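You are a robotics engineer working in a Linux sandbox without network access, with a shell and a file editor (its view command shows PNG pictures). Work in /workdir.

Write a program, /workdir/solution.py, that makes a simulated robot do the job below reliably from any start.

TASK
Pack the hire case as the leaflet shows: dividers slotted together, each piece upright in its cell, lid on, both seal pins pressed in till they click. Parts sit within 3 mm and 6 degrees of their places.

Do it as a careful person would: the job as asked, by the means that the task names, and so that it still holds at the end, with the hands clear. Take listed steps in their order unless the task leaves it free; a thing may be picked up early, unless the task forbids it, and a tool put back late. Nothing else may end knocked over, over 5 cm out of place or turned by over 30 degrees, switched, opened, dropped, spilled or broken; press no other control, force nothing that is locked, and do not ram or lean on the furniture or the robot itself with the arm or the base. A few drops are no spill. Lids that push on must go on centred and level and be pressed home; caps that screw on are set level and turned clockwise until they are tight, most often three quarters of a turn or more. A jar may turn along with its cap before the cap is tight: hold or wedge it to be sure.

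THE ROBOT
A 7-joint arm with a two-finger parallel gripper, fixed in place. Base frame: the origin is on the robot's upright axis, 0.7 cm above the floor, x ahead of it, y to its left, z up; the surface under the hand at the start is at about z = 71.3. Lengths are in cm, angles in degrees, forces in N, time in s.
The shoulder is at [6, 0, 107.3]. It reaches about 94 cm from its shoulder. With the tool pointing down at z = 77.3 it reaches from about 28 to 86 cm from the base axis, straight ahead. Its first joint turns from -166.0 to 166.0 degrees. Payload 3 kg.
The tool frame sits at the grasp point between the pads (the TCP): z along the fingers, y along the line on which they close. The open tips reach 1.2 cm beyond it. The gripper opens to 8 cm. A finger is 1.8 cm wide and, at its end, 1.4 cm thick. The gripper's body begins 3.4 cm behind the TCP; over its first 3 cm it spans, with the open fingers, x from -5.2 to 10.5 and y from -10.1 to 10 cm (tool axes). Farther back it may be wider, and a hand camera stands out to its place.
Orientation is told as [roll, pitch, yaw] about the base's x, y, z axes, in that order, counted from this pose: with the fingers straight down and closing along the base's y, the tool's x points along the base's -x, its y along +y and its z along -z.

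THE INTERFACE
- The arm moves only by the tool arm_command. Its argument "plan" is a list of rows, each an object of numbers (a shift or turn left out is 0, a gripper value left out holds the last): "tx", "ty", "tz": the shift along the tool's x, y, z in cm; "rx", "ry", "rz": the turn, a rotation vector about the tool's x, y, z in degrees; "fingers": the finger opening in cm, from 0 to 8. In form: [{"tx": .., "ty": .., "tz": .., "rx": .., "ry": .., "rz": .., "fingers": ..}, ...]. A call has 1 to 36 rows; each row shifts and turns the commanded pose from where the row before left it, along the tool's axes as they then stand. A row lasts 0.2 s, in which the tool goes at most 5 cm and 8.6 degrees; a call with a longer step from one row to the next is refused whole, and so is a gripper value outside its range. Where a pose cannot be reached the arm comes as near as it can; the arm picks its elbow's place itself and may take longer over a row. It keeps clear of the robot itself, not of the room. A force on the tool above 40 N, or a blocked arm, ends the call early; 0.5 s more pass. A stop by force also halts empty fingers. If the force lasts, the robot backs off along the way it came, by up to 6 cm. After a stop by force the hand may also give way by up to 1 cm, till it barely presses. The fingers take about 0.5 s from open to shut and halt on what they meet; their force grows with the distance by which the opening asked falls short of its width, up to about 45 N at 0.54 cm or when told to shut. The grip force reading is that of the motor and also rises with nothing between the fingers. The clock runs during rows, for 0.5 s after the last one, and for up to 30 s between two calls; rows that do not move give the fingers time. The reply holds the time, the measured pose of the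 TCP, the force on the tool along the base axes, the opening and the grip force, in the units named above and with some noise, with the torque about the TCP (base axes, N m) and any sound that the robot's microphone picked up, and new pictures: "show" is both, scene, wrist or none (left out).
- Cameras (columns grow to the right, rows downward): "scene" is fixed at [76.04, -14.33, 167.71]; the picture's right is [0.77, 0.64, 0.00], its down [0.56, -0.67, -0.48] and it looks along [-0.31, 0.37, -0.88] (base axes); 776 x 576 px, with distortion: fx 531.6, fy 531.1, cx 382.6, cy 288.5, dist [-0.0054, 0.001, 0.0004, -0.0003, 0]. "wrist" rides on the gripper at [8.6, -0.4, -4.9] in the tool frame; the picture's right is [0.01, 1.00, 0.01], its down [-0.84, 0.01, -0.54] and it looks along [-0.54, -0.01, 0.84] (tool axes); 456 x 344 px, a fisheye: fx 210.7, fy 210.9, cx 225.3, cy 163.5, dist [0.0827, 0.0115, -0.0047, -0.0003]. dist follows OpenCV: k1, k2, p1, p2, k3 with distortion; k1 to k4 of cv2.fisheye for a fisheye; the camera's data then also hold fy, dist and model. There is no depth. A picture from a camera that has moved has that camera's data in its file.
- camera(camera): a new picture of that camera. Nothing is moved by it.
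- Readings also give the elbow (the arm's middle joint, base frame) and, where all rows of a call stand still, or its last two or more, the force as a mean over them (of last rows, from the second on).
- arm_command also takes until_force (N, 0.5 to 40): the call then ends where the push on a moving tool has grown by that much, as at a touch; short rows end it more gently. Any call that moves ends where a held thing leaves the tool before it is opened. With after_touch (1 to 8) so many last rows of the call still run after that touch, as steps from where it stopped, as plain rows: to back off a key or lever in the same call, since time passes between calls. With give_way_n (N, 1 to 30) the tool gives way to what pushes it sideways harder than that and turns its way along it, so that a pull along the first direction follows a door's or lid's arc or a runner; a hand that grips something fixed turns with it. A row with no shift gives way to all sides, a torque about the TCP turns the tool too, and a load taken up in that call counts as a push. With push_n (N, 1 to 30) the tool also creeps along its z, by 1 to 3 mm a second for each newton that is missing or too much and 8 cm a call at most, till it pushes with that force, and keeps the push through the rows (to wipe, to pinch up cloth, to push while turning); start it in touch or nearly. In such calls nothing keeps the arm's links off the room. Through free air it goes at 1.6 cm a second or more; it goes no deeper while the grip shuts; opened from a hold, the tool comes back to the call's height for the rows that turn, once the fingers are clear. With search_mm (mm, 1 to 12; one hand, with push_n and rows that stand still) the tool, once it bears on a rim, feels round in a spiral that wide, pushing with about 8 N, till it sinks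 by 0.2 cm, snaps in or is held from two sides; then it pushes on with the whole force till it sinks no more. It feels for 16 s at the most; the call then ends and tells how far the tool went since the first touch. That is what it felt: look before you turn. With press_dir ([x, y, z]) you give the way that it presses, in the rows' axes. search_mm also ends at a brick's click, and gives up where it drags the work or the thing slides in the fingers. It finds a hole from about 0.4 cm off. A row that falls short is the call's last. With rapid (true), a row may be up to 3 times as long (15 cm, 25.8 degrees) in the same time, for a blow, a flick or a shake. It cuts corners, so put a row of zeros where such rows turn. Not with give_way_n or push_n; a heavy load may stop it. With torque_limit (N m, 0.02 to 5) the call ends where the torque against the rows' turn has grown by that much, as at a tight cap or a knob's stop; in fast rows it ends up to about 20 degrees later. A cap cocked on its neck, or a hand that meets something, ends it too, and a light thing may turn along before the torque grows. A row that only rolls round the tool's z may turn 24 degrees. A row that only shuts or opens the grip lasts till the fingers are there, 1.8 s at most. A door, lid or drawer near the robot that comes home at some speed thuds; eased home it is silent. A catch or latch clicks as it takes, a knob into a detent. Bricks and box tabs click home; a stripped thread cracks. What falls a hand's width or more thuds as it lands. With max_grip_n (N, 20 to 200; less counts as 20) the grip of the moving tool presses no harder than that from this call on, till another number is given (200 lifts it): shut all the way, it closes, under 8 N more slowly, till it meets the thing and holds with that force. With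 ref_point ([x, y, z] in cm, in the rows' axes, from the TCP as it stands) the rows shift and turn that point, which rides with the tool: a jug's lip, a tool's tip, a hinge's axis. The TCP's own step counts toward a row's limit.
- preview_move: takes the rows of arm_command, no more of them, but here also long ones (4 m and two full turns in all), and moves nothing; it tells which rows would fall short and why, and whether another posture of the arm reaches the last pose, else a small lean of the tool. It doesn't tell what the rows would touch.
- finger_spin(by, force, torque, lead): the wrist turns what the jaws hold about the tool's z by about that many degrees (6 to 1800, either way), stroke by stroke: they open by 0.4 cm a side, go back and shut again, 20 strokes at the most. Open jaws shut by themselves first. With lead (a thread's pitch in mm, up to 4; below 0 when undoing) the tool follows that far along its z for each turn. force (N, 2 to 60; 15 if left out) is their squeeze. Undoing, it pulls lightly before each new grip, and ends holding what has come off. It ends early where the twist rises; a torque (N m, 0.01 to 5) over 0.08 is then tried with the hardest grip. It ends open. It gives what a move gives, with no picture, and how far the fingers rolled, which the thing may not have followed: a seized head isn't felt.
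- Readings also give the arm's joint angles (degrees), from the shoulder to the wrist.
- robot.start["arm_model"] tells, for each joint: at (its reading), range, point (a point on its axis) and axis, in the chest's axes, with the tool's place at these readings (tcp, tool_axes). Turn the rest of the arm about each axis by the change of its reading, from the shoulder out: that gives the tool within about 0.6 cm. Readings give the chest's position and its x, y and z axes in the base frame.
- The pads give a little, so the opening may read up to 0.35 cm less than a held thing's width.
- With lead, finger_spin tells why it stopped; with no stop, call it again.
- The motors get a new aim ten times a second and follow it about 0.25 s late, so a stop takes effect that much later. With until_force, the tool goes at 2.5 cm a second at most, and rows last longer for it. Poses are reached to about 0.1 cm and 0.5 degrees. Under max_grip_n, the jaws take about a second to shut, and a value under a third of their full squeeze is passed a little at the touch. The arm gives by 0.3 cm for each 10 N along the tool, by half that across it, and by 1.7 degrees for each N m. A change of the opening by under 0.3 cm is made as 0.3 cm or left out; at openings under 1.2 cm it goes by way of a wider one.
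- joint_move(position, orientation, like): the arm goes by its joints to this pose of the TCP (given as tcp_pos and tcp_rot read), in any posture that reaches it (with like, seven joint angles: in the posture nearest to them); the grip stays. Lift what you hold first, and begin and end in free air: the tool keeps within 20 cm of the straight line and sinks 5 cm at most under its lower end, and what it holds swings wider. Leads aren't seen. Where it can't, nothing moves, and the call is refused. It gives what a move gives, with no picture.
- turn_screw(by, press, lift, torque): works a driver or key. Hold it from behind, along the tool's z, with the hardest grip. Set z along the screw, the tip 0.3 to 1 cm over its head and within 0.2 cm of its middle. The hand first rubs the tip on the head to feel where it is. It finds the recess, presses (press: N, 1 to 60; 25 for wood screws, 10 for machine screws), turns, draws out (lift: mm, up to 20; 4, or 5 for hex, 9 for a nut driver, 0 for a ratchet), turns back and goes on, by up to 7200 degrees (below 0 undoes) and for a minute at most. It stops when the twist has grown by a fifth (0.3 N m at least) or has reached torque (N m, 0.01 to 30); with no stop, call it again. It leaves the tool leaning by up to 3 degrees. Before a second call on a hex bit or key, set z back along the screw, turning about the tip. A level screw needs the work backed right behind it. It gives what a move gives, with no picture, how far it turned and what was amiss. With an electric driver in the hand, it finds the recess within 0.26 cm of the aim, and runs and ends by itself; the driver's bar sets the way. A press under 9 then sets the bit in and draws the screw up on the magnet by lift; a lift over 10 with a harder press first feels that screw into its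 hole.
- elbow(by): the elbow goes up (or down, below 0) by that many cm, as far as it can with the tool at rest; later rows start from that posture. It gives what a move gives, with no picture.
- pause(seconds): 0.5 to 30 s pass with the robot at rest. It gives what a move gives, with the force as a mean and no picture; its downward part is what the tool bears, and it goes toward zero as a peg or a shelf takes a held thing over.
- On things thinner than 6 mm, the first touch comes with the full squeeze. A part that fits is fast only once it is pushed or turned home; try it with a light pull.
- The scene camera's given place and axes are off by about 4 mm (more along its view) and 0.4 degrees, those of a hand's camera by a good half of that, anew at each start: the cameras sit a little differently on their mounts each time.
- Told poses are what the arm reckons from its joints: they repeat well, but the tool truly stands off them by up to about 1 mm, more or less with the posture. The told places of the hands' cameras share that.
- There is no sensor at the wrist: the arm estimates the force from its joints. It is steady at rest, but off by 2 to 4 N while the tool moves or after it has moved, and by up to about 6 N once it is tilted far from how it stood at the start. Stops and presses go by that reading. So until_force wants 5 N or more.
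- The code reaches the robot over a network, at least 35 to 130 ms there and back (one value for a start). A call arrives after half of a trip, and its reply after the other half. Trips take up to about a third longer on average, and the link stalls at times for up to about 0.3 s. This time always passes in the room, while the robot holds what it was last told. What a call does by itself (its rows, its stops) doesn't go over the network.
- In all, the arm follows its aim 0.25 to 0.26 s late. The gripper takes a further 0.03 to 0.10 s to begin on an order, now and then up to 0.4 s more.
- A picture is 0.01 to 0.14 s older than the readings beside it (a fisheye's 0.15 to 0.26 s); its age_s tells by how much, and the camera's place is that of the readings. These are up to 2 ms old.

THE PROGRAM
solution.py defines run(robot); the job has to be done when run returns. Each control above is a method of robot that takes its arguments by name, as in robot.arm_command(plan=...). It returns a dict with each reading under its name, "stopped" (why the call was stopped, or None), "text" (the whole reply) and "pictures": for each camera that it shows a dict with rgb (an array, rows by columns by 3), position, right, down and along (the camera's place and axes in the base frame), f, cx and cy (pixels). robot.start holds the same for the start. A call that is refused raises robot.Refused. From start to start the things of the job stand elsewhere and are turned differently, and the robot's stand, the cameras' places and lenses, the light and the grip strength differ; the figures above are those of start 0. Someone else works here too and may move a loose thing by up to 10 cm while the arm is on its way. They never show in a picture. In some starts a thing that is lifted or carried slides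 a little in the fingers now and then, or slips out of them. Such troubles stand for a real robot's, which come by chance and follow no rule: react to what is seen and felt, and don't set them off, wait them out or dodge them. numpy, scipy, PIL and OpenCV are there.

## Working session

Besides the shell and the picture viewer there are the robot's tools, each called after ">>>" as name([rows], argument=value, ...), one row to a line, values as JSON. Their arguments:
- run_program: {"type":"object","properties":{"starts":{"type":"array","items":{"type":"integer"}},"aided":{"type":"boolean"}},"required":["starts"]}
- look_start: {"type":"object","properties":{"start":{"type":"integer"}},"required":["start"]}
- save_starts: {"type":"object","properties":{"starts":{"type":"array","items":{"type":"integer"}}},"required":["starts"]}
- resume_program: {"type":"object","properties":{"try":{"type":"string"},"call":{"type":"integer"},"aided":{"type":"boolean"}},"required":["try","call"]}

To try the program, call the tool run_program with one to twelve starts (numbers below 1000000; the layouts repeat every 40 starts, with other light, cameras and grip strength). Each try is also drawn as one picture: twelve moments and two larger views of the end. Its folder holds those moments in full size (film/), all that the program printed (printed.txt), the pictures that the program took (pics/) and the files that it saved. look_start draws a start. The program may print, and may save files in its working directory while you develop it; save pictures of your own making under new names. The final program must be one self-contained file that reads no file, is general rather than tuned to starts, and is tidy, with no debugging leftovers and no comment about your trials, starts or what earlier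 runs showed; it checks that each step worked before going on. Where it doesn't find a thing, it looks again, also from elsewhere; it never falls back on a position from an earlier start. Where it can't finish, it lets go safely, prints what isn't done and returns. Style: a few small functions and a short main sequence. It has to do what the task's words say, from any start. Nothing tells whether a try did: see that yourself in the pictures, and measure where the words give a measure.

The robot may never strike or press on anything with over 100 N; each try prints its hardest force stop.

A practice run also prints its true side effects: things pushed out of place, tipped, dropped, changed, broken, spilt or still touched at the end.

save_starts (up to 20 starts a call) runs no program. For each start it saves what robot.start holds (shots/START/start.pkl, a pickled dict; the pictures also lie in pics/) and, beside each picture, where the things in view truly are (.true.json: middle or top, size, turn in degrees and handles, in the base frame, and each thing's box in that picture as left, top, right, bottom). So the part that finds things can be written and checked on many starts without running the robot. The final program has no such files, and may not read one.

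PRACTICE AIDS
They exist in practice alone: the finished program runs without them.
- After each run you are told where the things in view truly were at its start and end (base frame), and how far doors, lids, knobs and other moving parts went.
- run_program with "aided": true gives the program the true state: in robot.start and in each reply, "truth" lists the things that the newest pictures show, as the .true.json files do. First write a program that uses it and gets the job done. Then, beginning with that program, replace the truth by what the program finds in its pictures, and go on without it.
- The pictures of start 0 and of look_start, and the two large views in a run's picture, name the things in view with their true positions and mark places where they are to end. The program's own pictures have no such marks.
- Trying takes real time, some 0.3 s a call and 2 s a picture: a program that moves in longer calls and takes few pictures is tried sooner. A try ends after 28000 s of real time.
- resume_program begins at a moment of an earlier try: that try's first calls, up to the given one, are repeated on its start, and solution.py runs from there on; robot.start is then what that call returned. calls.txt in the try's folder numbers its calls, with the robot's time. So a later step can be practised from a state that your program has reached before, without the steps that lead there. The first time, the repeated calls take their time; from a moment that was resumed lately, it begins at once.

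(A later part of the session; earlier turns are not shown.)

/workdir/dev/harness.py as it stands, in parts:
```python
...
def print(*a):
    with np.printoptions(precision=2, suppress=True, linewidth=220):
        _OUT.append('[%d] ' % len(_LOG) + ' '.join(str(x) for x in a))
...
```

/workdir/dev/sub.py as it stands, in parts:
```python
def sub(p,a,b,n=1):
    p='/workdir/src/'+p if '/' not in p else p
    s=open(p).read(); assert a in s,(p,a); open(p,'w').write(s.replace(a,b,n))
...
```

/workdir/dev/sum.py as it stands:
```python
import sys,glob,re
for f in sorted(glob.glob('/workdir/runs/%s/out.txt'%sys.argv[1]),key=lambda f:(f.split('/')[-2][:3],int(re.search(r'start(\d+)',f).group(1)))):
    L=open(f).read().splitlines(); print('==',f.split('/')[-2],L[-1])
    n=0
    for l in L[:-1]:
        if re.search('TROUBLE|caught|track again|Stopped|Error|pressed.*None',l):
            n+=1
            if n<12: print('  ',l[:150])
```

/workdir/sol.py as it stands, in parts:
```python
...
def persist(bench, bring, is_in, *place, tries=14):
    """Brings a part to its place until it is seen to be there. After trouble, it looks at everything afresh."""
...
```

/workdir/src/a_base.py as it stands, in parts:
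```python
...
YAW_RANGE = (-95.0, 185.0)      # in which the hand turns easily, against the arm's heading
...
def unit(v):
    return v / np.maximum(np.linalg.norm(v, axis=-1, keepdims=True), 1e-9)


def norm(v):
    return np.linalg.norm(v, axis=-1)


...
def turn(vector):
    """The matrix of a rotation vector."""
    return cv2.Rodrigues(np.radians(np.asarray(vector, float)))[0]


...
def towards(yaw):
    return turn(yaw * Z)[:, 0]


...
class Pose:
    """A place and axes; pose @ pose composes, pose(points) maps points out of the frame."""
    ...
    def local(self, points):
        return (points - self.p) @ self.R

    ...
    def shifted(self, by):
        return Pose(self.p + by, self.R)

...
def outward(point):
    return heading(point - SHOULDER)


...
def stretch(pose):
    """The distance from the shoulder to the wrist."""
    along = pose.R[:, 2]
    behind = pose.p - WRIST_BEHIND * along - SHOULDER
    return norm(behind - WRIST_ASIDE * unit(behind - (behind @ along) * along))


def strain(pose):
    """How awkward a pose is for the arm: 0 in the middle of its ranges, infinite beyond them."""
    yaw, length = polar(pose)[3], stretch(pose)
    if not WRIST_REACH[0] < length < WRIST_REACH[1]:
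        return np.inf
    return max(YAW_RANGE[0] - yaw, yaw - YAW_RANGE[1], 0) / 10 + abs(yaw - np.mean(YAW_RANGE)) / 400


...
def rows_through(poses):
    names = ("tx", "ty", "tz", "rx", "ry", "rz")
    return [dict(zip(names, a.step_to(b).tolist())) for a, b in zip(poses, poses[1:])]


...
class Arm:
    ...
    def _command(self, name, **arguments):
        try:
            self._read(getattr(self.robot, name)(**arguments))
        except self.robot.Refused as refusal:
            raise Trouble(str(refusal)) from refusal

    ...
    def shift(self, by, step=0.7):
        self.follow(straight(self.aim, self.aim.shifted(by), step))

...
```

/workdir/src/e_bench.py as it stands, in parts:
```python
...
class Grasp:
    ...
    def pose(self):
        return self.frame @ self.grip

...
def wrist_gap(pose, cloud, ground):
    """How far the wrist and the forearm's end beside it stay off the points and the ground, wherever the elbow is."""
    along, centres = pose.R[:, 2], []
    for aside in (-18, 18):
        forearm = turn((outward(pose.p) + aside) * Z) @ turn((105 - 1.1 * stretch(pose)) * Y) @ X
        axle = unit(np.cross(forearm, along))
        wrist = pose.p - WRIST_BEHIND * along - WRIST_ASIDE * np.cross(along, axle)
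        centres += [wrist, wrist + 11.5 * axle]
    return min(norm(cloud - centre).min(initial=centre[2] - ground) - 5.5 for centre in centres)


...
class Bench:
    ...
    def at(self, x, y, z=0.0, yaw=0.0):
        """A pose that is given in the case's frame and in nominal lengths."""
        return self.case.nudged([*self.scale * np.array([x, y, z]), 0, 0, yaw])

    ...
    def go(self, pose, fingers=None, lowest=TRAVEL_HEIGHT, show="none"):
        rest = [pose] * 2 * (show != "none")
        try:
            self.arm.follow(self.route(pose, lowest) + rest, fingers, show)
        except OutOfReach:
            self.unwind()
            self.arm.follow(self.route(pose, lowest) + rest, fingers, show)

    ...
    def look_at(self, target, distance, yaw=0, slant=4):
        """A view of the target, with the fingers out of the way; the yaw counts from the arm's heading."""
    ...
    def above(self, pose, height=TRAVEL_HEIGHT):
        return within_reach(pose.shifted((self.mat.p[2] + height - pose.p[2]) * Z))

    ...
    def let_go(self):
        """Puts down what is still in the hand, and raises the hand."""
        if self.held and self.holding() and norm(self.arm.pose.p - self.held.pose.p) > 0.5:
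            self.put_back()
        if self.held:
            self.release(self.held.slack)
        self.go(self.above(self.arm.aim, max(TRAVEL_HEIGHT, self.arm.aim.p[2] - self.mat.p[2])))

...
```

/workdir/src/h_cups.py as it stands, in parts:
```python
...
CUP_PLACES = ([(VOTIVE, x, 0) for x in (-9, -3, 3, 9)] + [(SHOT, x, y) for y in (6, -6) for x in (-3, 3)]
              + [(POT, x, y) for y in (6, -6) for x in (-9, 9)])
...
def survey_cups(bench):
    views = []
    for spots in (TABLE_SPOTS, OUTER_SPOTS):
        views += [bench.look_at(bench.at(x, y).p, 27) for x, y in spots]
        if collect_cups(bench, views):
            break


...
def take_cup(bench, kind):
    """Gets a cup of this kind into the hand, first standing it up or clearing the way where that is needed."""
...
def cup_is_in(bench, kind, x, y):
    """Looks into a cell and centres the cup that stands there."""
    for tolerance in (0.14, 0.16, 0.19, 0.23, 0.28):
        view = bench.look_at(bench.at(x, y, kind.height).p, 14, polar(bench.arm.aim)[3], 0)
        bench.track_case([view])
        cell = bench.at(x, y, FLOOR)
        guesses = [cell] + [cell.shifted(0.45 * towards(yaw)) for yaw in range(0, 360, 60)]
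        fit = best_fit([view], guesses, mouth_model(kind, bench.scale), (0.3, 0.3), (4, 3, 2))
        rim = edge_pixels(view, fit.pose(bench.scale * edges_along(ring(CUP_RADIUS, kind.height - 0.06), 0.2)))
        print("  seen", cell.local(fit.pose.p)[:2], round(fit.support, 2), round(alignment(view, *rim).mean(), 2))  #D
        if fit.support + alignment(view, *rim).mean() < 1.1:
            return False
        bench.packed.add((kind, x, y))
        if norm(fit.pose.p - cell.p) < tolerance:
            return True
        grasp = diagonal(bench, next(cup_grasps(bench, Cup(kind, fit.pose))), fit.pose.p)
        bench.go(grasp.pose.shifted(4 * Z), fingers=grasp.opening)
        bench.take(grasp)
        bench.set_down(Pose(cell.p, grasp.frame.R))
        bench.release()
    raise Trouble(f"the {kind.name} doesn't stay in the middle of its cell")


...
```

```bash
cd /workdir && cat > /tmp/e.py <<'E'
exec(open('/workdir/dev/sub.py').read())
sub('a_base.py','''def strain(pose):''','''def forearm(pose, aside=0.0):
    """Roughly the forearm's axes: x along it and z upward."""
    return turn((outward(pose.p) + aside) * Z) @ turn((105 - 1.1 * stretch(pose)) * Y)


def strain(pose):''')
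sub('a_base.py','''    return max(YAW_RANGE[0] - yaw, yaw - YAW_RANGE[1], 0) / 10 + abs(yaw - np.mean(YAW_RANGE)) / 400
''','''    overturned = max(YAW_RANGE[0] - yaw, yaw - YAW_RANGE[1], 0)
    bent_back = max(pose.R[:, 2] @ forearm(pose)[:, 2] + 0.15, 0)
    return overturned / 10 + 2.5 * bent_back + abs(yaw - np.mean(YAW_RANGE)) / 400
''')
sub('e_bench.py','''        forearm = turn((outward(pose.p) + aside) * Z) @ turn((105 - 1.1 * stretch(pose)) * Y) @ X
        axle = unit(np.cross(forearm, along))
''','''        axle = unit(np.cross(forearm(pose, aside)[:, 0], along))
''')
sub('h_cups.py','bench.at(x, y, kind.height).p, 14,','bench.at(x, y, kind.height).p, 17,')
E
python3 /tmp/e.py; cat > dev/inj_case.py <<'E'

def pack_cups(bench):
    survey_cups(bench)
    rng = np.random.default_rng(int(abs(bench.case.p[0]) * 1e4))
    n = int(rng.choice([1, 4, 4, 4, 5, 5, 5, 8, 9]))
    for place in CUP_PLACES[:n]:
        persist(bench, bring_cup, cup_is_in, *place)
    print("PACKED", n)
    for (kind, _, _), x in zip(CUP_PLACES[n:], rng.permutation([-8.5, 0, 8.5])):
        try:
            take_cup(bench, kind)
            x, y = x + rng.uniform(-2, 2), rng.uniform(-8, 7)
            over = bench.above(Pose(bench.at(x, y).p, bench.held.frame.R) @ bench.held.grip, 13)
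            way = towards(bench.case.yaw + rng.uniform(90, 180)) * rng.uniform(0.5, 3)
            bench.go(over.shifted(-1.5 * way), lowest=19)
            rows = rows_through([bench.arm.aim.shifted(k * way) for k in range(4)])
            rows[2]["fingers"] = 6.5
            bench.arm._command("arm_command", plan=rows); bench.arm.aim = bench.arm.pose; bench.held = None
            bench.arm.shift(7 * Z)
        except Trouble as e:
            print("TROUBLE", e); bench.let_go(); bench.cups = []
            continue
        print("DROP", kind.name, x, y, "case", bench.case.p.tolist(), bench.case.yaw)
        for yaw in (-60, 45, 150):
            bench.look_at(bench.case([0, 0, 5]), 25, yaw, 18)
        T = [t for t in bench.arm.reply["truth"] if t["name"] == kind.name]
        free = [t for t in T if all(norm(np.array(t["centre"]) - bench.at(a, b, 3.3).p) > 1 for _, a, b in bench.packed)]
        t = min(free, key=lambda t: norm(np.array(t["centre"]) - bench.at(x, y, 5).p), default=None)
        if t:
            print("TRUE", bench.case.local(np.array(t["centre"])), t["tilt"])
            for yaw in (-60, 45, 150):
                bench.look_at(np.array(t["centre"]), 21, yaw, 25)
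def close_case(bench): pass
def seal_case(bench): pass
E
dev/mk.sh dev/inj_case.py dev/harness.py
```

```text
(no output)
```

>>> run_program(starts=[80,81,82,84,87,92,114,117,118,119,120,121], aided=true)

```text
start 80: the program ran to its end; ended at 1039 s after 382 calls; force stops 0; side effects: none; picture: runs/045_start80/film.png
truly, at the start (base frame, cm): long divider middle [15.4, 44.8, 73.8], turned 135.0 degrees; long divider middle [17.2, 46.6, 73.8], turned 135.0 degrees; short divider middle [10.0, 39.5, 73.8], turned 135.0 degrees; short divider middle [12.3, 39.4, 73.8], turned 135.0 degrees; short divider middle [13.6, 43.1, 73.8], turned 135.0 degrees; shot glass middle [24.2, 20.6, 74.5], turned -178.0 degrees; shot glass middle [32.1, 12.3, 74.5], turned 31.0 degrees; shot glass middle [72.3, 13.3, 74.8], turned 153.0 degrees; shot glass middle [62.0, 34.0, 74.5], turned 35.0 degrees; votive glass middle [58.7, -12.7, 74.1], turned -154.0 degrees; votive glass middle [76.4, 5.2, 74.1], turned -153.0 degrees; votive glass middle [65.1, 25.0, 74.7], turned -31.0 degrees; votive glass middle [47.6, 8.6, 74.7], turned 37.0 degrees; sauce pot middle [51.0, -1.2, 74.6], turned 104.0 degrees; sauce pot middle [62.7, -6.5, 74.3], turned 108.0 degrees; sauce pot middle [59.1, 12.3, 74.6], turned 93.0 degrees
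truly, at the end (base frame, cm): long divider middle [46.5, 33.8, 74.1], turned 136.0 degrees; long divider middle [42.4, 29.7, 74.1], turned 136.0 degrees; short divider middle [40.3, 35.8, 74.1], turned 44.0 degrees; short divider middle [48.6, 27.8, 74.1], turned -135.0 degrees; short divider middle [44.4, 31.8, 74.1], turned 45.0 degrees; shot glass middle [24.2, 20.5, 74.5], turned -178.0 degrees; shot glass middle [39.8, 37.9, 79.9], turned 64.0 degrees; shot glass middle [42.2, 25.5, 75.2], turned 170.0 degrees; shot glass middle [46.1, 21.6, 75.2], turned 29.0 degrees; votive glass middle [38.3, 37.8, 75.1], turned -92.0 degrees; votive glass middle [50.9, 26.0, 75.1], turned -121.0 degrees; votive glass middle [46.5, 29.9, 75.1], turned -15.0 degrees; votive glass middle [42.3, 33.9, 75.1], turned 68.0 degrees; sauce pot middle [51.0, -1.2, 74.6], turned 104.0 degrees; sauce pot middle [62.8, -6.5, 74.3], turned 108.0 degrees; sauce pot middle [59.1, 12.3, 74.6], turned 93.0 degrees
cpu 50 calls 383 pics 162

start 81: the program ran to its end; ended at 831 s after 302 calls; force stops 0; side effects: none; picture: runs/045_start81/film.png
truly, at the start (base frame, cm): long divider middle [16.4, 62.9, 75.3], turned 143.0 degrees; long divider middle [16.9, 66.2, 75.3], turned 139.0 degrees; short divider middle [11.0, 57.9, 75.3], turned 139.0 degrees; short divider middle [12.0, 60.5, 75.3], turned 139.0 degrees; short divider middle [13.6, 62.4, 75.3], turned 139.0 degrees; shot glass middle [63.7, 35.3, 76.3], turned -47.0 degrees; shot glass middle [65.4, 12.6, 75.8], turned -161.0 degrees; shot glass middle [76.7, 45.3, 75.8], turned 125.0 degrees; shot glass middle [57.8, 32.7, 76.3], turned 163.0 degrees; votive glass middle [52.4, 18.4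, 76.0], turned 61.0 degrees; votive glass middle [46.0, 23.1, 75.9], turned -38.0 degrees; votive glass middle [84.5, 35.8, 75.7], turned 131.0 degrees; votive glass middle [64.1, 51.6, 76.2], turned -140.0 degrees; sauce pot middle [37.2, 34.4, 76.1], turned 40.0 degrees; sauce pot middle [70.8, 18.5, 75.6], turned -76.0 degrees; sauce pot middle [79.3, 29.9, 75.6], turned 146.0 degrees
truly, at the end (base frame, cm): long divider middle [42.9, 51.2, 75.6], turned 139.0 degrees; long divider middle [46.6, 55.6, 75.6], turned 139.0 degrees; short divider middle [44.7, 53.4, 75.6], turned 49.0 degrees; short divider middle [40.4, 57.2, 75.6], turned 50.0 degrees; short divider middle [49.1, 49.6, 75.7], turned 50.0 degrees; shot glass middle [63.7, 35.2, 76.3], turned -46.0 degrees; shot glass middle [65.4, 12.6, 75.8], turned -161.0 degrees; shot glass middle [76.7, 45.3, 75.8], turned 125.0 degrees; shot glass middle [57.8, 32.7, 76.3], turned 163.0 degrees; votive glass middle [43.1, 52.9, 80.3], turned 58.0 degrees; votive glass middle [38.2, 59.1, 76.6], turned -33.0 degrees; votive glass middle [80.3, 38.8, 76.2], turned 128.0 degrees; votive glass middle [50.7, 48.0, 76.6], turned -148.0 degrees; sauce pot middle [37.2, 34.3, 76.1], turned 40.0 degrees; sauce pot middle [70.8, 18.5, 75.6], turned -76.0 degrees; sauce pot middle [79.3, 29.9, 75.6], turned 146.0 degrees
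cpu 42 calls 303 pics 134

start 82: the program ran to its end; ended at 874 s after 328 calls; force stops 0; side effects: none; picture: runs/045_start82/film.png
truly, at the start (base frame, cm): long divider middle [17.8, 44.6, 74.3], turned 130.0 degrees; long divider middle [19.8, 46.3, 74.3], turned 130.0 degrees; short divider middle [13.6, 38.6, 74.3], turned 133.0 degrees; short divider middle [13.9, 41.3, 74.3], turned 130.0 degrees; short divider middle [15.8, 43.0, 74.3], turned 130.0 degrees; shot glass middle [44.8, 7.0, 75.3], turned -14.0 degrees; shot glass middle [59.5, 35.4, 75.0], turned -49.0 degrees; shot glass middle [67.1, 26.5, 75.0], turned -80.0 degrees; shot glass middle [69.3, 2.4, 75.3], turned 77.0 degrees; votive glass middle [45.6, -5.7, 75.0], turned -16.0 degrees; votive glass middle [61.6, 16.2, 75.2], turned -75.0 degrees; votive glass middle [37.6, 7.3, 75.2], turned -137.0 degrees; votive glass middle [76.3, -2.7, 74.7], turned 136.0 degrees; sauce pot middle [58.1, -16.2, 74.6], turned 156.0 degrees; sauce pot middle [61.0, 0.0, 75.1], turned 82.0 degrees; sauce pot middle [80.1, 10.8, 74.9], turned -31.0 degrees
truly, at the end (base frame, cm): long divider middle [44.0, 26.9, 74.7], turned 130.0 degrees; long divider middle [48.3, 30.8, 74.7], turned 130.0 degrees; short divider middle [50.0, 24.4, 74.7], turned 42.0 degrees; short divider middle [42.4, 33.4, 74.7], turned 42.0 degrees; short divider middle [46.1, 28.8, 74.7], turned 43.0 degrees; shot glass middle [47.1, 17.8, 77.4], turned -28.0 degrees; shot glass middle [59.5, 35.4, 75.0], turned -49.0 degrees; shot glass middle [40.8, 26.9, 75.7], turned -74.0 degrees; shot glass middle [45.3, 39.9, 75.7], turned 77.0 degrees; votive glass middle [40.4, 35.6, 75.6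], turned 38.0 degrees; votive glass middle [48.0, 26.7, 75.6], turned -35.0 degrees; votive glass middle [44.2, 31.1, 75.6], turned -97.0 degrees; votive glass middle [51.9, 22.0, 75.6], turned -122.0 degrees; sauce pot middle [58.1, -16.2, 74.6], turned 156.0 degrees; sauce pot middle [61.0, 0.0, 75.1], turned 82.0 degrees; sauce pot middle [80.1, 10.8, 74.9], turned -31.0 degrees
cpu 38 calls 329 pics 124

start 84: the program ran to its end; ended at 926 s after 344 calls; force stops 0; side effects: none; picture: runs/045_start84/film.png
truly, at the start (base frame, cm): long divider middle [16.2, 61.5, 74.4], turned 137.0 degrees; long divider middle [18.7, 63.7, 74.4], turned 136.0 degrees; short divider middle [11.7, 56.4, 74.4], turned 136.0 degrees; short divider middle [13.5, 58.2, 74.4], turned 136.0 degrees; short divider middle [15.4, 58.9, 74.4], turned 136.0 degrees; shot glass middle [57.9, 13.0, 75.4], turned 19.0 degrees; shot glass middle [62.8, 6.5, 74.9], turned 54.0 degrees; shot glass middle [68.1, 31.7, 75.4], turned -29.0 degrees; shot glass middle [54.9, 61.0, 74.9], turned 2.0 degrees; votive glass middle [45.6, 23.6, 75.3], turned 108.0 degrees; votive glass middle [58.4, 26.9, 75.3], turned 11.0 degrees; votive glass middle [80.1, 36.8, 75.1], turned -59.0 degrees; votive glass middle [77.3, 21.0, 74.8], turned -164.0 degrees; sauce pot middle [51.6, 18.7, 75.3], turned 84.0 degrees; sauce pot middle [43.1, 32.4, 75.3], turned -112.0 degrees; sauce pot middle [63.8, 38.1, 75.3], turned -45.0 degrees
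truly, at the end (base frame, cm): long divider middle [44.4, 47.2, 74.8], turned 137.0 degrees; long divider middle [48.4, 51.3, 74.8], turned 137.0 degrees; short divider middle [46.4, 49.3, 74.8], turned 46.0 degrees; short divider middle [42.2, 53.3, 74.8], turned 47.0 degrees; short divider middle [50.6, 45.3, 74.8], turned 45.0 degrees; shot glass middle [36.1, 51.1, 75.8], turned 3.0 degrees; shot glass middle [48.8, 50.8, 79.7], turned 46.0 degrees; shot glass middle [48.3, 55.8, 75.8], turned -12.0 degrees; shot glass middle [48.1, 39.5, 75.8], turned 12.0 degrees; votive glass middle [48.6, 46.9, 75.7], turned 109.0 degrees; votive glass middle [44.3, 51.4, 75.7], turned 28.0 degrees; votive glass middle [53.1, 43.7, 75.7], turned -116.0 degrees; votive glass middle [40.0, 55.3, 75.7], turned -132.0 degrees; sauce pot middle [51.6, 18.6, 75.3], turned 84.0 degrees; sauce pot middle [43.1, 32.4, 75.3], turned -112.0 degrees; sauce pot middle [63.8, 38.1, 75.3], turned -45.0 degrees
cpu 44 calls 345 pics 146

start 87: the program ran to its end; ended at 835 s after 321 calls; force stops 0; side effects: none; picture: runs/045_start87/film.png
truly, at the start (base frame, cm): long divider middle [21.1, 47.0, 73.7], turned 131.0 degrees; long divider middle [24.5, 47.5, 73.7], turned 138.0 degrees; short divider middle [14.5, 42.6, 73.7], turned 131.0 degrees; short divider middle [17.2, 43.6, 73.7], turned 131.0 degrees; short divider middle [17.8, 46.3, 73.7], turned 135.0 degrees; shot glass middle [58.9, -9.2, 74.8], turned 27.0 degrees; shot glass middle [39.0, 14.4, 74.8], turned -95.0 degrees; shot glass middle [63.7, 17.3, 74.8], turned -55.0 degrees; shot glass middle [73.6, 27.5, 74.5], turned -119.0 degrees; votive glass middle [69.5, 3.9, 74.7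], turned -163.0 degrees; votive glass middle [82.8, 9.4, 74.7], turned -173.0 degrees; votive glass middle [50.1, 5.1, 74.7], turned -59.0 degrees; votive glass middle [76.9, 5.5, 74.7], turned -146.0 degrees; sauce pot middle [59.0, 6.6, 74.6], turned 38.0 degrees; sauce pot middle [71.3, -5.6, 74.3], turned 39.0 degrees; sauce pot middle [73.5, 16.2, 74.6], turned -69.0 degrees
truly, at the end (base frame, cm): long divider middle [52.6, 33.8, 74.1], turned 132.0 degrees; long divider middle [48.2, 29.7, 74.1], turned 132.0 degrees; short divider middle [50.4, 31.7, 74.1], turned 43.0 degrees; short divider middle [46.4, 36.2, 74.1], turned 43.0 degrees; short divider middle [54.4, 27.2, 74.1], turned 44.0 degrees; shot glass middle [52.8, 38.6, 75.2], turned 89.0 degrees; shot glass middle [43.5, 38.7, 81.0], turned -95.0 degrees; shot glass middle [60.9, 28.4, 76.8], turned -118.0 degrees; shot glass middle [56.3, 33.0, 75.2], turned -64.0 degrees; votive glass middle [44.4, 38.6, 75.1], turned -122.0 degrees; votive glass middle [56.3, 24.7, 75.1], turned -134.0 degrees; votive glass middle [52.4, 29.4, 75.1], turned -17.0 degrees; votive glass middle [48.4, 34.0, 75.1], turned -105.0 degrees; sauce pot middle [59.0, 6.6, 74.6], turned 38.0 degrees; sauce pot middle [71.3, -5.6, 74.3], turned 39.0 degrees; sauce pot middle [73.5, 16.2, 74.6], turned -69.0 degrees
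cpu 36 calls 322 pics 124

start 92: the program ran to its end; ended at 901 s after 332 calls; force stops 1, the hardest at 40 N; side effects: none; picture: runs/045_start92/film.png
truly, at the start (base frame, cm): long divider middle [30.5, 53.8, 73.7], turned 132.0 degrees; long divider middle [32.5, 54.8, 73.7], turned 129.0 degrees; short divider middle [23.9, 49.9, 73.7], turned -52.0 degrees; short divider middle [26.6, 50.3, 73.7], turned 132.0 degrees; short divider middle [29.0, 50.9, 73.7], turned 129.0 degrees; shot glass middle [88.0, 28.9, 74.6], turned -138.0 degrees; shot glass middle [77.0, 5.5, 74.8], turned 114.0 degrees; shot glass middle [89.7, 20.3, 74.8], turned -114.0 degrees; shot glass middle [81.8, 15.6, 74.8], turned 160.0 degrees; votive glass middle [85.7, 9.0, 74.7], turned -144.0 degrees; votive glass middle [43.5, 27.1, 74.7], turned 25.0 degrees; votive glass middle [70.5, 12.1, 74.7], turned -149.0 degrees; votive glass middle [72.8, 22.8, 74.7], turned 110.0 degrees; sauce pot middle [53.4, 15.4, 74.6], turned -5.0 degrees; sauce pot middle [65.8, 7.1, 74.6], turned -76.0 degrees; sauce pot middle [62.5, 13.1, 74.6], turned 150.0 degrees
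truly, at the end (base frame, cm): long divider middle [62.2, 40.7, 74.1], turned 132.0 degrees; long divider middle [57.8, 36.5, 74.1], turned 132.0 degrees; short divider middle [60.0, 38.6, 74.1], turned -138.0 degrees; short divider middle [55.9, 43.1, 74.1], turned 42.0 degrees; short divider middle [64.1, 34.1, 74.1], turned 43.0 degrees; shot glass middle [88.0, 28.9, 74.6], turned -138.0 degrees; shot glass middle [70.5, 37.1, 75.2], turned 108.0 degrees; shot glass middle [38.1, 47.3, 74.6], turned -127.0 degrees; shot glass middle [59.4, 38.8, 81.1], turned 161.0 degrees; votive glass middle [65.6, 31.4, 75.1], turned -130.0 degrees; votive glass middle [53.8, 45.3, 75.1], turned 38.0 degrees; votive glass middle [62.1, 36.4, 75.1], turned -121.0 degrees; votive glass middle [57.9, 40.8, 75.1], turned 123.0 degrees; sauce pot middle [53.4, 15.3, 74.6], turned -5.0 degrees; sauce pot middle [65.8, 7.1, 74.6], turned -76.0 degrees; sauce pot middle [62.5, 13.1, 74.6], turned 150.0 degrees
cpu 46 calls 333 pics 155

start 114: the program ran to its end; ended at 840 s after 318 calls; force stops 0; side effects: none; picture: runs/045_start114/film.png
truly, at the start (base frame, cm): long divider middle [20.8, 56.4, 74.8], turned 141.0 degrees; long divider middle [22.4, 58.4, 74.8], turned 141.0 degrees; short divider middle [15.4, 48.9, 74.8], turned 141.0 degrees; short divider middle [17.5, 50.9, 74.8], turned 142.0 degrees; short divider middle [20.0, 52.5, 74.8], turned 141.0 degrees; shot glass middle [63.2, 25.0, 75.8], turned -69.0 degrees; shot glass middle [51.5, 26.1, 75.8], turned -159.0 degrees; shot glass middle [68.0, 30.5, 75.8], turned -160.0 degrees; shot glass middle [78.5, 42.9, 75.6], turned 73.0 degrees; votive glass middle [74.8,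 6.7, 75.4], turned 26.0 degrees; votive glass middle [63.1, 11.4, 75.7], turned 179.0 degrees; votive glass middle [44.0, 27.9, 75.7], turned -2.0 degrees; votive glass middle [56.0, 17.9, 75.7], turned -136.0 degrees; sauce pot middle [81.2, 18.8, 75.7], turned 34.0 degrees; sauce pot middle [73.3, 19.8, 75.7], turned 37.0 degrees; sauce pot middle [87.4, 23.3, 75.4], turned 137.0 degrees
truly, at the end (base frame, cm): long divider middle [53.9, 48.3, 75.2], turned 141.0 degrees; long divider middle [50.2, 43.6, 75.2], turned 141.0 degrees; short divider middle [52.1, 46.0, 75.2], turned 52.0 degrees; short divider middle [47.4, 49.8, 75.2], turned 53.0 degrees; short divider middle [56.8, 42.1, 75.2], turned 52.0 degrees; shot glass middle [42.5, 46.9, 76.2], turned -153.0 degrees; shot glass middle [53.4, 52.8, 76.2], turned -141.0 degrees; shot glass middle [62.4, 45.8, 76.2], turned -146.0 degrees; shot glass middle [57.4, 48.7, 76.9], turned 82.0 degrees; votive glass middle [59.1, 40.2, 76.1], turned 120.0 degrees; votive glass middle [45.0, 51.5, 76.1], turned -146.0 degrees; votive glass middle [54.5, 43.7, 76.1], turned -30.0 degrees; votive glass middle [49.7, 47.9, 76.1], turned -101.0 degrees; sauce pot middle [81.2, 18.8, 75.7], turned 34.0 degrees; sauce pot middle [73.3, 19.8, 75.7], turned 37.0 degrees; sauce pot middle [87.4, 23.3, 75.4], turned 137.0 degrees
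cpu 35 calls 319 pics 124

start 117: the program ran to its end; ended at 1333 s after 476 calls; force stops 0; side effects: none; picture: runs/045_start117/film.png
truly, at the start (base frame, cm): long divider middle [24.6, 52.3, 73.9], turned -45.0 degrees; long divider middle [26.4, 54.1, 73.9], turned 135.0 degrees; short divider middle [17.0, 47.9, 73.9], turned 132.0 degrees; short divider middle [21.1, 48.8, 73.9], turned 135.0 degrees; short divider middle [22.9, 50.6, 73.9], turned 134.0 degrees; shot glass middle [41.9, 19.8, 74.6], turned -120.0 degrees; shot glass middle [65.5, 6.6, 74.9], turned -162.0 degrees; shot glass middle [80.1, 6.5, 74.3], turned 10.0 degrees; shot glass middle [82.0, 30.1, 74.6], turned -99.0 degrees; votive glass middle [67.3, 24.9, 74.8], turned 0.0 degrees; votive glass middle [57.0, 3.5, 74.2], turned -152.0 degrees; votive glass middle [70.3, 17.0, 74.8], turned 154.0 degrees; votive glass middle [90.5, 21.6, 74.2], turned -134.0 degrees; sauce pot middle [53.7, 13.7, 74.7], turned -119.0 degrees; sauce pot middle [71.1, -2.3, 74.2], turned 49.0 degrees; sauce pot middle [76.4, 13.2, 74.7], turned 166.0 degrees
truly, at the end (base frame, cm): long divider middle [51.1, 37.2, 74.2], turned -45.0 degrees; long divider middle [55.3, 41.1, 74.2], turned 135.0 degrees; short divider middle [53.2, 39.2, 74.2], turned 44.0 degrees; short divider middle [49.2, 43.3, 74.2], turned 43.0 degrees; short divider middle [57.3, 35.1, 74.2], turned 43.0 degrees; shot glass middle [55.3, 45.3, 75.3], turned -106.0 degrees; shot glass middle [59.4, 41.2, 75.3], turned -114.0 degrees; shot glass middle [51.1, 33.1, 75.3], turned 58.0 degrees; shot glass middle [47.1, 37.2, 75.3], turned -159.0 degrees; votive glass middle [51.3, 41.3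, 75.2], turned 15.0 degrees; votive glass middle [47.0, 45.2, 75.2], turned -114.0 degrees; votive glass middle [55.4, 37.1, 75.2], turned -131.0 degrees; votive glass middle [59.3, 33.0, 75.2], turned 151.0 degrees; sauce pot middle [50.8, 49.1, 76.7], turned -103.0 degrees; sauce pot middle [55.5, 40.7, 79.2], turned 47.0 degrees; sauce pot middle [76.4, 13.2, 74.7], turned 166.0 degrees
cpu 63 calls 477 pics 191

start 118: the program ran to its end; ended at 996 s after 396 calls; force stops 0; side effects: none; picture: runs/045_start118/film.png
truly, at the start (base frame, cm): long divider middle [16.9, 54.3, 73.6], turned 136.0 degrees; long divider middle [18.6, 56.2, 73.6], turned 136.0 degrees; short divider middle [11.6, 48.8, 73.6], turned 136.0 degrees; short divider middle [13.4, 50.7, 73.6], turned 136.0 degrees; short divider middle [15.1, 52.5, 73.6], turned 136.0 degrees; shot glass middle [78.2, 23.6, 74.7], turned -32.0 degrees; shot glass middle [66.1, 19.1, 74.7], turned -141.0 degrees; shot glass middle [41.6, 15.1, 74.4], turned 160.0 degrees; shot glass middle [64.1, 44.7, 74.1], turned 94.0 degrees; votive glass middle [54.3, 9.4, 74.6], turned 33.0 degrees; votive glass middle [68.9, 5.3, 74.0], turned 50.0 degrees; votive glass middle [73.7, 10.1, 74.0], turned 143.0 degrees; votive glass middle [70.5, 25.5, 74.6], turned 2.0 degrees; sauce pot middle [61.4, -2.0, 73.9], turned -150.0 degrees; sauce pot middle [54.3, 23.1, 74.5], turned -82.0 degrees; sauce pot middle [83.8, 26.2, 73.9], turned 5.0 degrees
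truly, at the end (base frame, cm): long divider middle [44.2, 39.9, 74.0], turned 136.0 degrees; long divider middle [48.1, 44.1, 74.0], turned 136.0 degrees; short divider middle [46.2, 42.0, 74.0], turned 46.0 degrees; short divider middle [41.9, 46.0, 74.0], turned 47.0 degrees; short divider middle [50.3, 38.0, 74.0], turned 47.0 degrees; shot glass middle [52.4, 44.2, 75.0], turned -1.0 degrees; shot glass middle [48.0, 48.3, 75.0], turned -110.0 degrees; shot glass middle [44.2, 35.9, 75.0], turned 176.0 degrees; shot glass middle [40.0, 39.8, 75.0], turned 110.0 degrees; votive glass middle [39.8, 48.1, 74.9], turned 65.0 degrees; votive glass middle [43.7, 44.2, 74.9], turned 98.0 degrees; votive glass middle [48.3, 39.9, 74.9], turned 174.0 degrees; votive glass middle [52.5, 35.9, 74.9], turned 47.0 degrees; sauce pot middle [48.4, 43.8, 78.9], turned -138.0 degrees; sauce pot middle [43.7, 51.5, 74.8], turned -77.0 degrees; sauce pot middle [83.8, 26.2, 73.9], turned 5.0 degrees
cpu 41 calls 397 pics 131

start 119: the program ran to its end; ended at 726 s after 266 calls; force stops 0; side effects: none; picture: runs/045_start119/film.png
truly, at the start (base frame, cm): long divider middle [5.5, 55.8, 73.8], turned 141.0 degrees; long divider middle [7.1, 57.8, 73.8], turned 141.0 degrees; short divider middle [0.6, 49.8, 73.8], turned 141.0 degrees; short divider middle [2.2, 51.8, 73.8], turned 141.0 degrees; short divider middle [3.9, 53.8, 73.8], turned 141.0 degrees; shot glass middle [67.3, 6.2, 74.3], turned 66.0 degrees; shot glass middle [31.6, 21.4, 74.7], turned 118.0 degrees; shot glass middle [70.9, 36.9, 74.6], turned -40.0 degrees; shot glass middle [77.2, 31.4, 74.6], turned 154.0 degrees; votive glass middle [69.2, 19.6, 74.2], turned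 19.0 degrees; votive glass middle [30.2, 34.2, 74.8], turned 126.0 degrees; votive glass middle [50.2, 14.8, 74.8], turned 77.0 degrees; votive glass middle [60.7, 44.1, 74.6], turned 4.0 degrees; sauce pot middle [59.8, 25.0, 74.7], turned -22.0 degrees; sauce pot middle [38.5, 15.5, 74.4], turned -125.0 degrees; sauce pot middle [61.9, 30.6, 74.7], turned 114.0 degrees
truly, at the end (base frame, cm): long divider middle [38.2, 48.3, 74.2], turned 141.0 degrees; long divider middle [34.4, 43.9, 74.2], turned 141.0 degrees; short divider middle [36.3, 46.1, 74.2], turned 49.0 degrees; short divider middle [31.7, 49.8, 74.2], turned 49.0 degrees; short divider middle [40.9, 42.4, 74.2], turned 50.0 degrees; shot glass middle [67.3, 6.2, 74.3], turned 66.0 degrees; shot glass middle [31.5, 21.4, 74.7], turned 118.0 degrees; shot glass middle [70.9, 37.0, 74.6], turned -40.0 degrees; shot glass middle [77.2, 31.4, 74.6], turned 154.0 degrees; votive glass middle [29.4, 51.7, 75.2], turned 55.0 degrees; votive glass middle [33.8, 56.0, 76.9], turned 126.0 degrees; votive glass middle [39.7, 36.3, 75.2], turned 82.0 degrees; votive glass middle [37.2, 49.4, 79.0], turned 1.0 degrees; sauce pot middle [59.8, 25.0, 74.7], turned -22.0 degrees; sauce pot middle [38.5, 15.4, 74.4], turned -125.0 degrees; sauce pot middle [61.9, 30.6, 74.7], turned 114.0 degrees
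cpu 34 calls 267 pics 118

start 120: the program ran to its end; ended at 1087 s after 373 calls; force stops 1, the hardest at 40 N; side effects: none; picture: runs/045_start120/film.png
truly, at the start (base frame, cm): long divider middle [15.4, 44.8, 73.8], turned 135.0 degrees; long divider middle [17.2, 46.6, 73.8], turned 135.0 degrees; short divider middle [10.0, 39.5, 73.8], turned 135.0 degrees; short divider middle [12.3, 39.4, 73.8], turned 135.0 degrees; short divider middle [13.6, 43.1, 73.8], turned 135.0 degrees; shot glass middle [24.2, 20.6, 74.5], turned -178.0 degrees; shot glass middle [32.1, 12.3, 74.5], turned 31.0 degrees; shot glass middle [72.3, 13.3, 74.8], turned 153.0 degrees; shot glass middle [62.0, 34.0, 74.5], turned 35.0 degrees; votive glass middle [58.7, -12.7, 74.1], turned -154.0 degrees; votive glass middle [76.4, 5.2, 74.1], turned -153.0 degrees; votive glass middle [65.1, 25.0, 74.7], turned -31.0 degrees; votive glass middle [47.6, 8.6, 74.7], turned 37.0 degrees; sauce pot middle [51.0, -1.2, 74.6], turned 104.0 degrees; sauce pot middle [62.8, -6.5, 74.3], turned 109.0 degrees; sauce pot middle [59.1, 12.3, 74.6], turned 93.0 degrees
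truly, at the end (base frame, cm): long divider middle [42.1, 29.5, 74.1], turned 135.0 degrees; long divider middle [46.0, 33.7, 74.1], turned 134.0 degrees; short divider middle [40.0, 35.7, 74.1], turned 47.0 degrees; short divider middle [48.1, 27.4, 74.1], turned 47.0 degrees; short divider middle [44.0, 31.6, 74.1], turned 47.0 degrees; shot glass middle [24.2, 20.5, 74.5], turned -178.0 degrees; shot glass middle [37.5, 39.1, 79.8], turned 31.0 degrees; shot glass middle [54.0, 28.9, 76.7], turned 166.0 degrees; shot glass middle [49.6, 33.2, 75.2], turned 61.0 degrees; votive glass middle [37.9, 37.7, 75.1], turned -95.0 degrees; votive glass middle [50.0, 25.5, 75.1], turned -123.0 degrees; votive glass middle [46.1, 29.5, 75.1], turned -16.0 degrees; votive glass middle [42.0, 33.7, 75.1], turned 67.0 degrees; sauce pot middle [51.0, -1.2, 74.6], turned 104.0 degrees; sauce pot middle [62.8, -6.5, 74.3], turned 109.0 degrees; sauce pot middle [59.1, 12.3, 74.6], turned 93.0 degrees
cpu 62 calls 374 pics 174

start 121: the program ran to its end; ended at 1020 s after 380 calls; force stops 0; side effects: none; picture: runs/045_start121/film.png
truly, at the start (base frame, cm): long divider middle [16.4, 62.9, 75.3], turned 143.0 degrees; long divider middle [16.9, 66.2, 75.3], turned 139.0 degrees; short divider middle [11.0, 57.9, 75.3], turned 139.0 degrees; short divider middle [12.0, 60.5, 75.3], turned 139.0 degrees; short divider middle [13.6, 62.4, 75.3], turned 139.0 degrees; shot glass middle [63.7, 35.3, 76.3], turned -47.0 degrees; shot glass middle [65.4, 12.6, 75.8], turned -161.0 degrees; shot glass middle [76.7, 45.3, 75.8], turned 125.0 degrees; shot glass middle [57.8, 32.7, 76.3], turned 163.0 degrees; votive glass middle [52.4, 18.4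, 76.0], turned 61.0 degrees; votive glass middle [46.0, 23.1, 75.9], turned -38.0 degrees; votive glass middle [84.5, 35.8, 75.7], turned 131.0 degrees; votive glass middle [64.1, 51.6, 76.2], turned -140.0 degrees; sauce pot middle [37.2, 34.4, 76.1], turned 40.0 degrees; sauce pot middle [70.8, 18.5, 75.6], turned -76.0 degrees; sauce pot middle [79.3, 29.9, 75.6], turned 146.0 degrees
truly, at the end (base frame, cm): long divider middle [43.2, 51.6, 75.6], turned 139.0 degrees; long divider middle [46.9, 56.0, 75.6], turned 139.0 degrees; short divider middle [45.1, 53.7, 75.7], turned 50.0 degrees; short divider middle [40.6, 57.5, 75.6], turned 50.0 degrees; short divider middle [49.4, 50.0, 75.7], turned 50.0 degrees; shot glass middle [47.9, 43.1, 78.3], turned -57.0 degrees; shot glass middle [46.3, 60.8, 76.7], turned -131.0 degrees; shot glass middle [37.0, 58.9, 82.3], turned 125.0 degrees; shot glass middle [50.2, 56.2, 76.7], turned -97.0 degrees; votive glass middle [42.8, 55.7, 76.6], turned 95.0 degrees; votive glass middle [38.4, 59.4, 76.6], turned -33.0 degrees; votive glass middle [51.7, 48.4, 76.6], turned 45.0 degrees; votive glass middle [47.3, 51.9, 76.6], turned -165.0 degrees; sauce pot middle [37.2, 34.4, 76.1], turned 40.0 degrees; sauce pot middle [70.8, 18.5, 75.6], turned -76.0 degrees; sauce pot middle [79.3, 29.9, 75.6], turned 146.0 degrees
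cpu 44 calls 381 pics 149
```

```bash
cd /workdir && ls && wc -l src/*.py && python3 dev/sum.py '045_*' | head -80
```

```text
__pycache__
dev
pics
runs
shots
sol.py
solution.py
src
src_v016
src_v041
start0
   409 src/a_base.py
   159 src/a_fit.py
   119 src/b_case.py
   223 src/c_cups.py
   213 src/d_parts.py
   347 src/e_bench.py
    89 src/f_case.py
   321 src/g_dividers.py
   195 src/h_cups.py
    59 src/i_lid.py
   182 src/j_pins.py
    46 src/z_main.py
  2362 total
== 045_start80 cpu 50 calls 383 pics 162
   [176] TROUBLE stopped in row 4: the held thing left the tool; the commanded pose is now the measured one
== 045_start81 cpu 42 calls 303 pics 134
   [149]   caught [-0.32  0.01  4.15]
   [296] TROUBLE stopped in row 4: the held thing left the tool; the commanded pose is now the measured one
== 045_start82 cpu 38 calls 329 pics 124
== 045_start84 cpu 44 calls 345 pics 146
== 045_start87 cpu 36 calls 322 pics 124
== 045_start92 cpu 46 calls 333 pics 155
   [163] TROUBLE stopped in row 6: the force on the tool passed its limit at 40 N (the readings are from after the stop); the commanded pose is now the m
== 045_start114 cpu 35 calls 319 pics 124
== 045_start117 cpu 63 calls 477 pics 191
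   [360] TROUBLE the fingers missed
== 045_start118 cpu 41 calls 397 pics 131
   [136]   caught [-0.29  0.01  4.53]
   [138]   caught [ 0.11 -0.05  3.83]
   [139]   caught [ 0.16 -0.07  3.82]
   [163]   caught [0.15 0.03 3.16]
   [164]   caught [0.16 0.05 3.13]
== 045_start119 cpu 34 calls 267 pics 118
   [177]   pressed [-0.    0.04 -0.03] None
== 045_start120 cpu 62 calls 374 pics 174
   [40] TROUBLE stopped in row 7: the force on the tool passed its limit at 40 N (the readings are from after the stop); the commanded pose is now the me
== 045_start121 cpu 44 calls 381 pics 149
```

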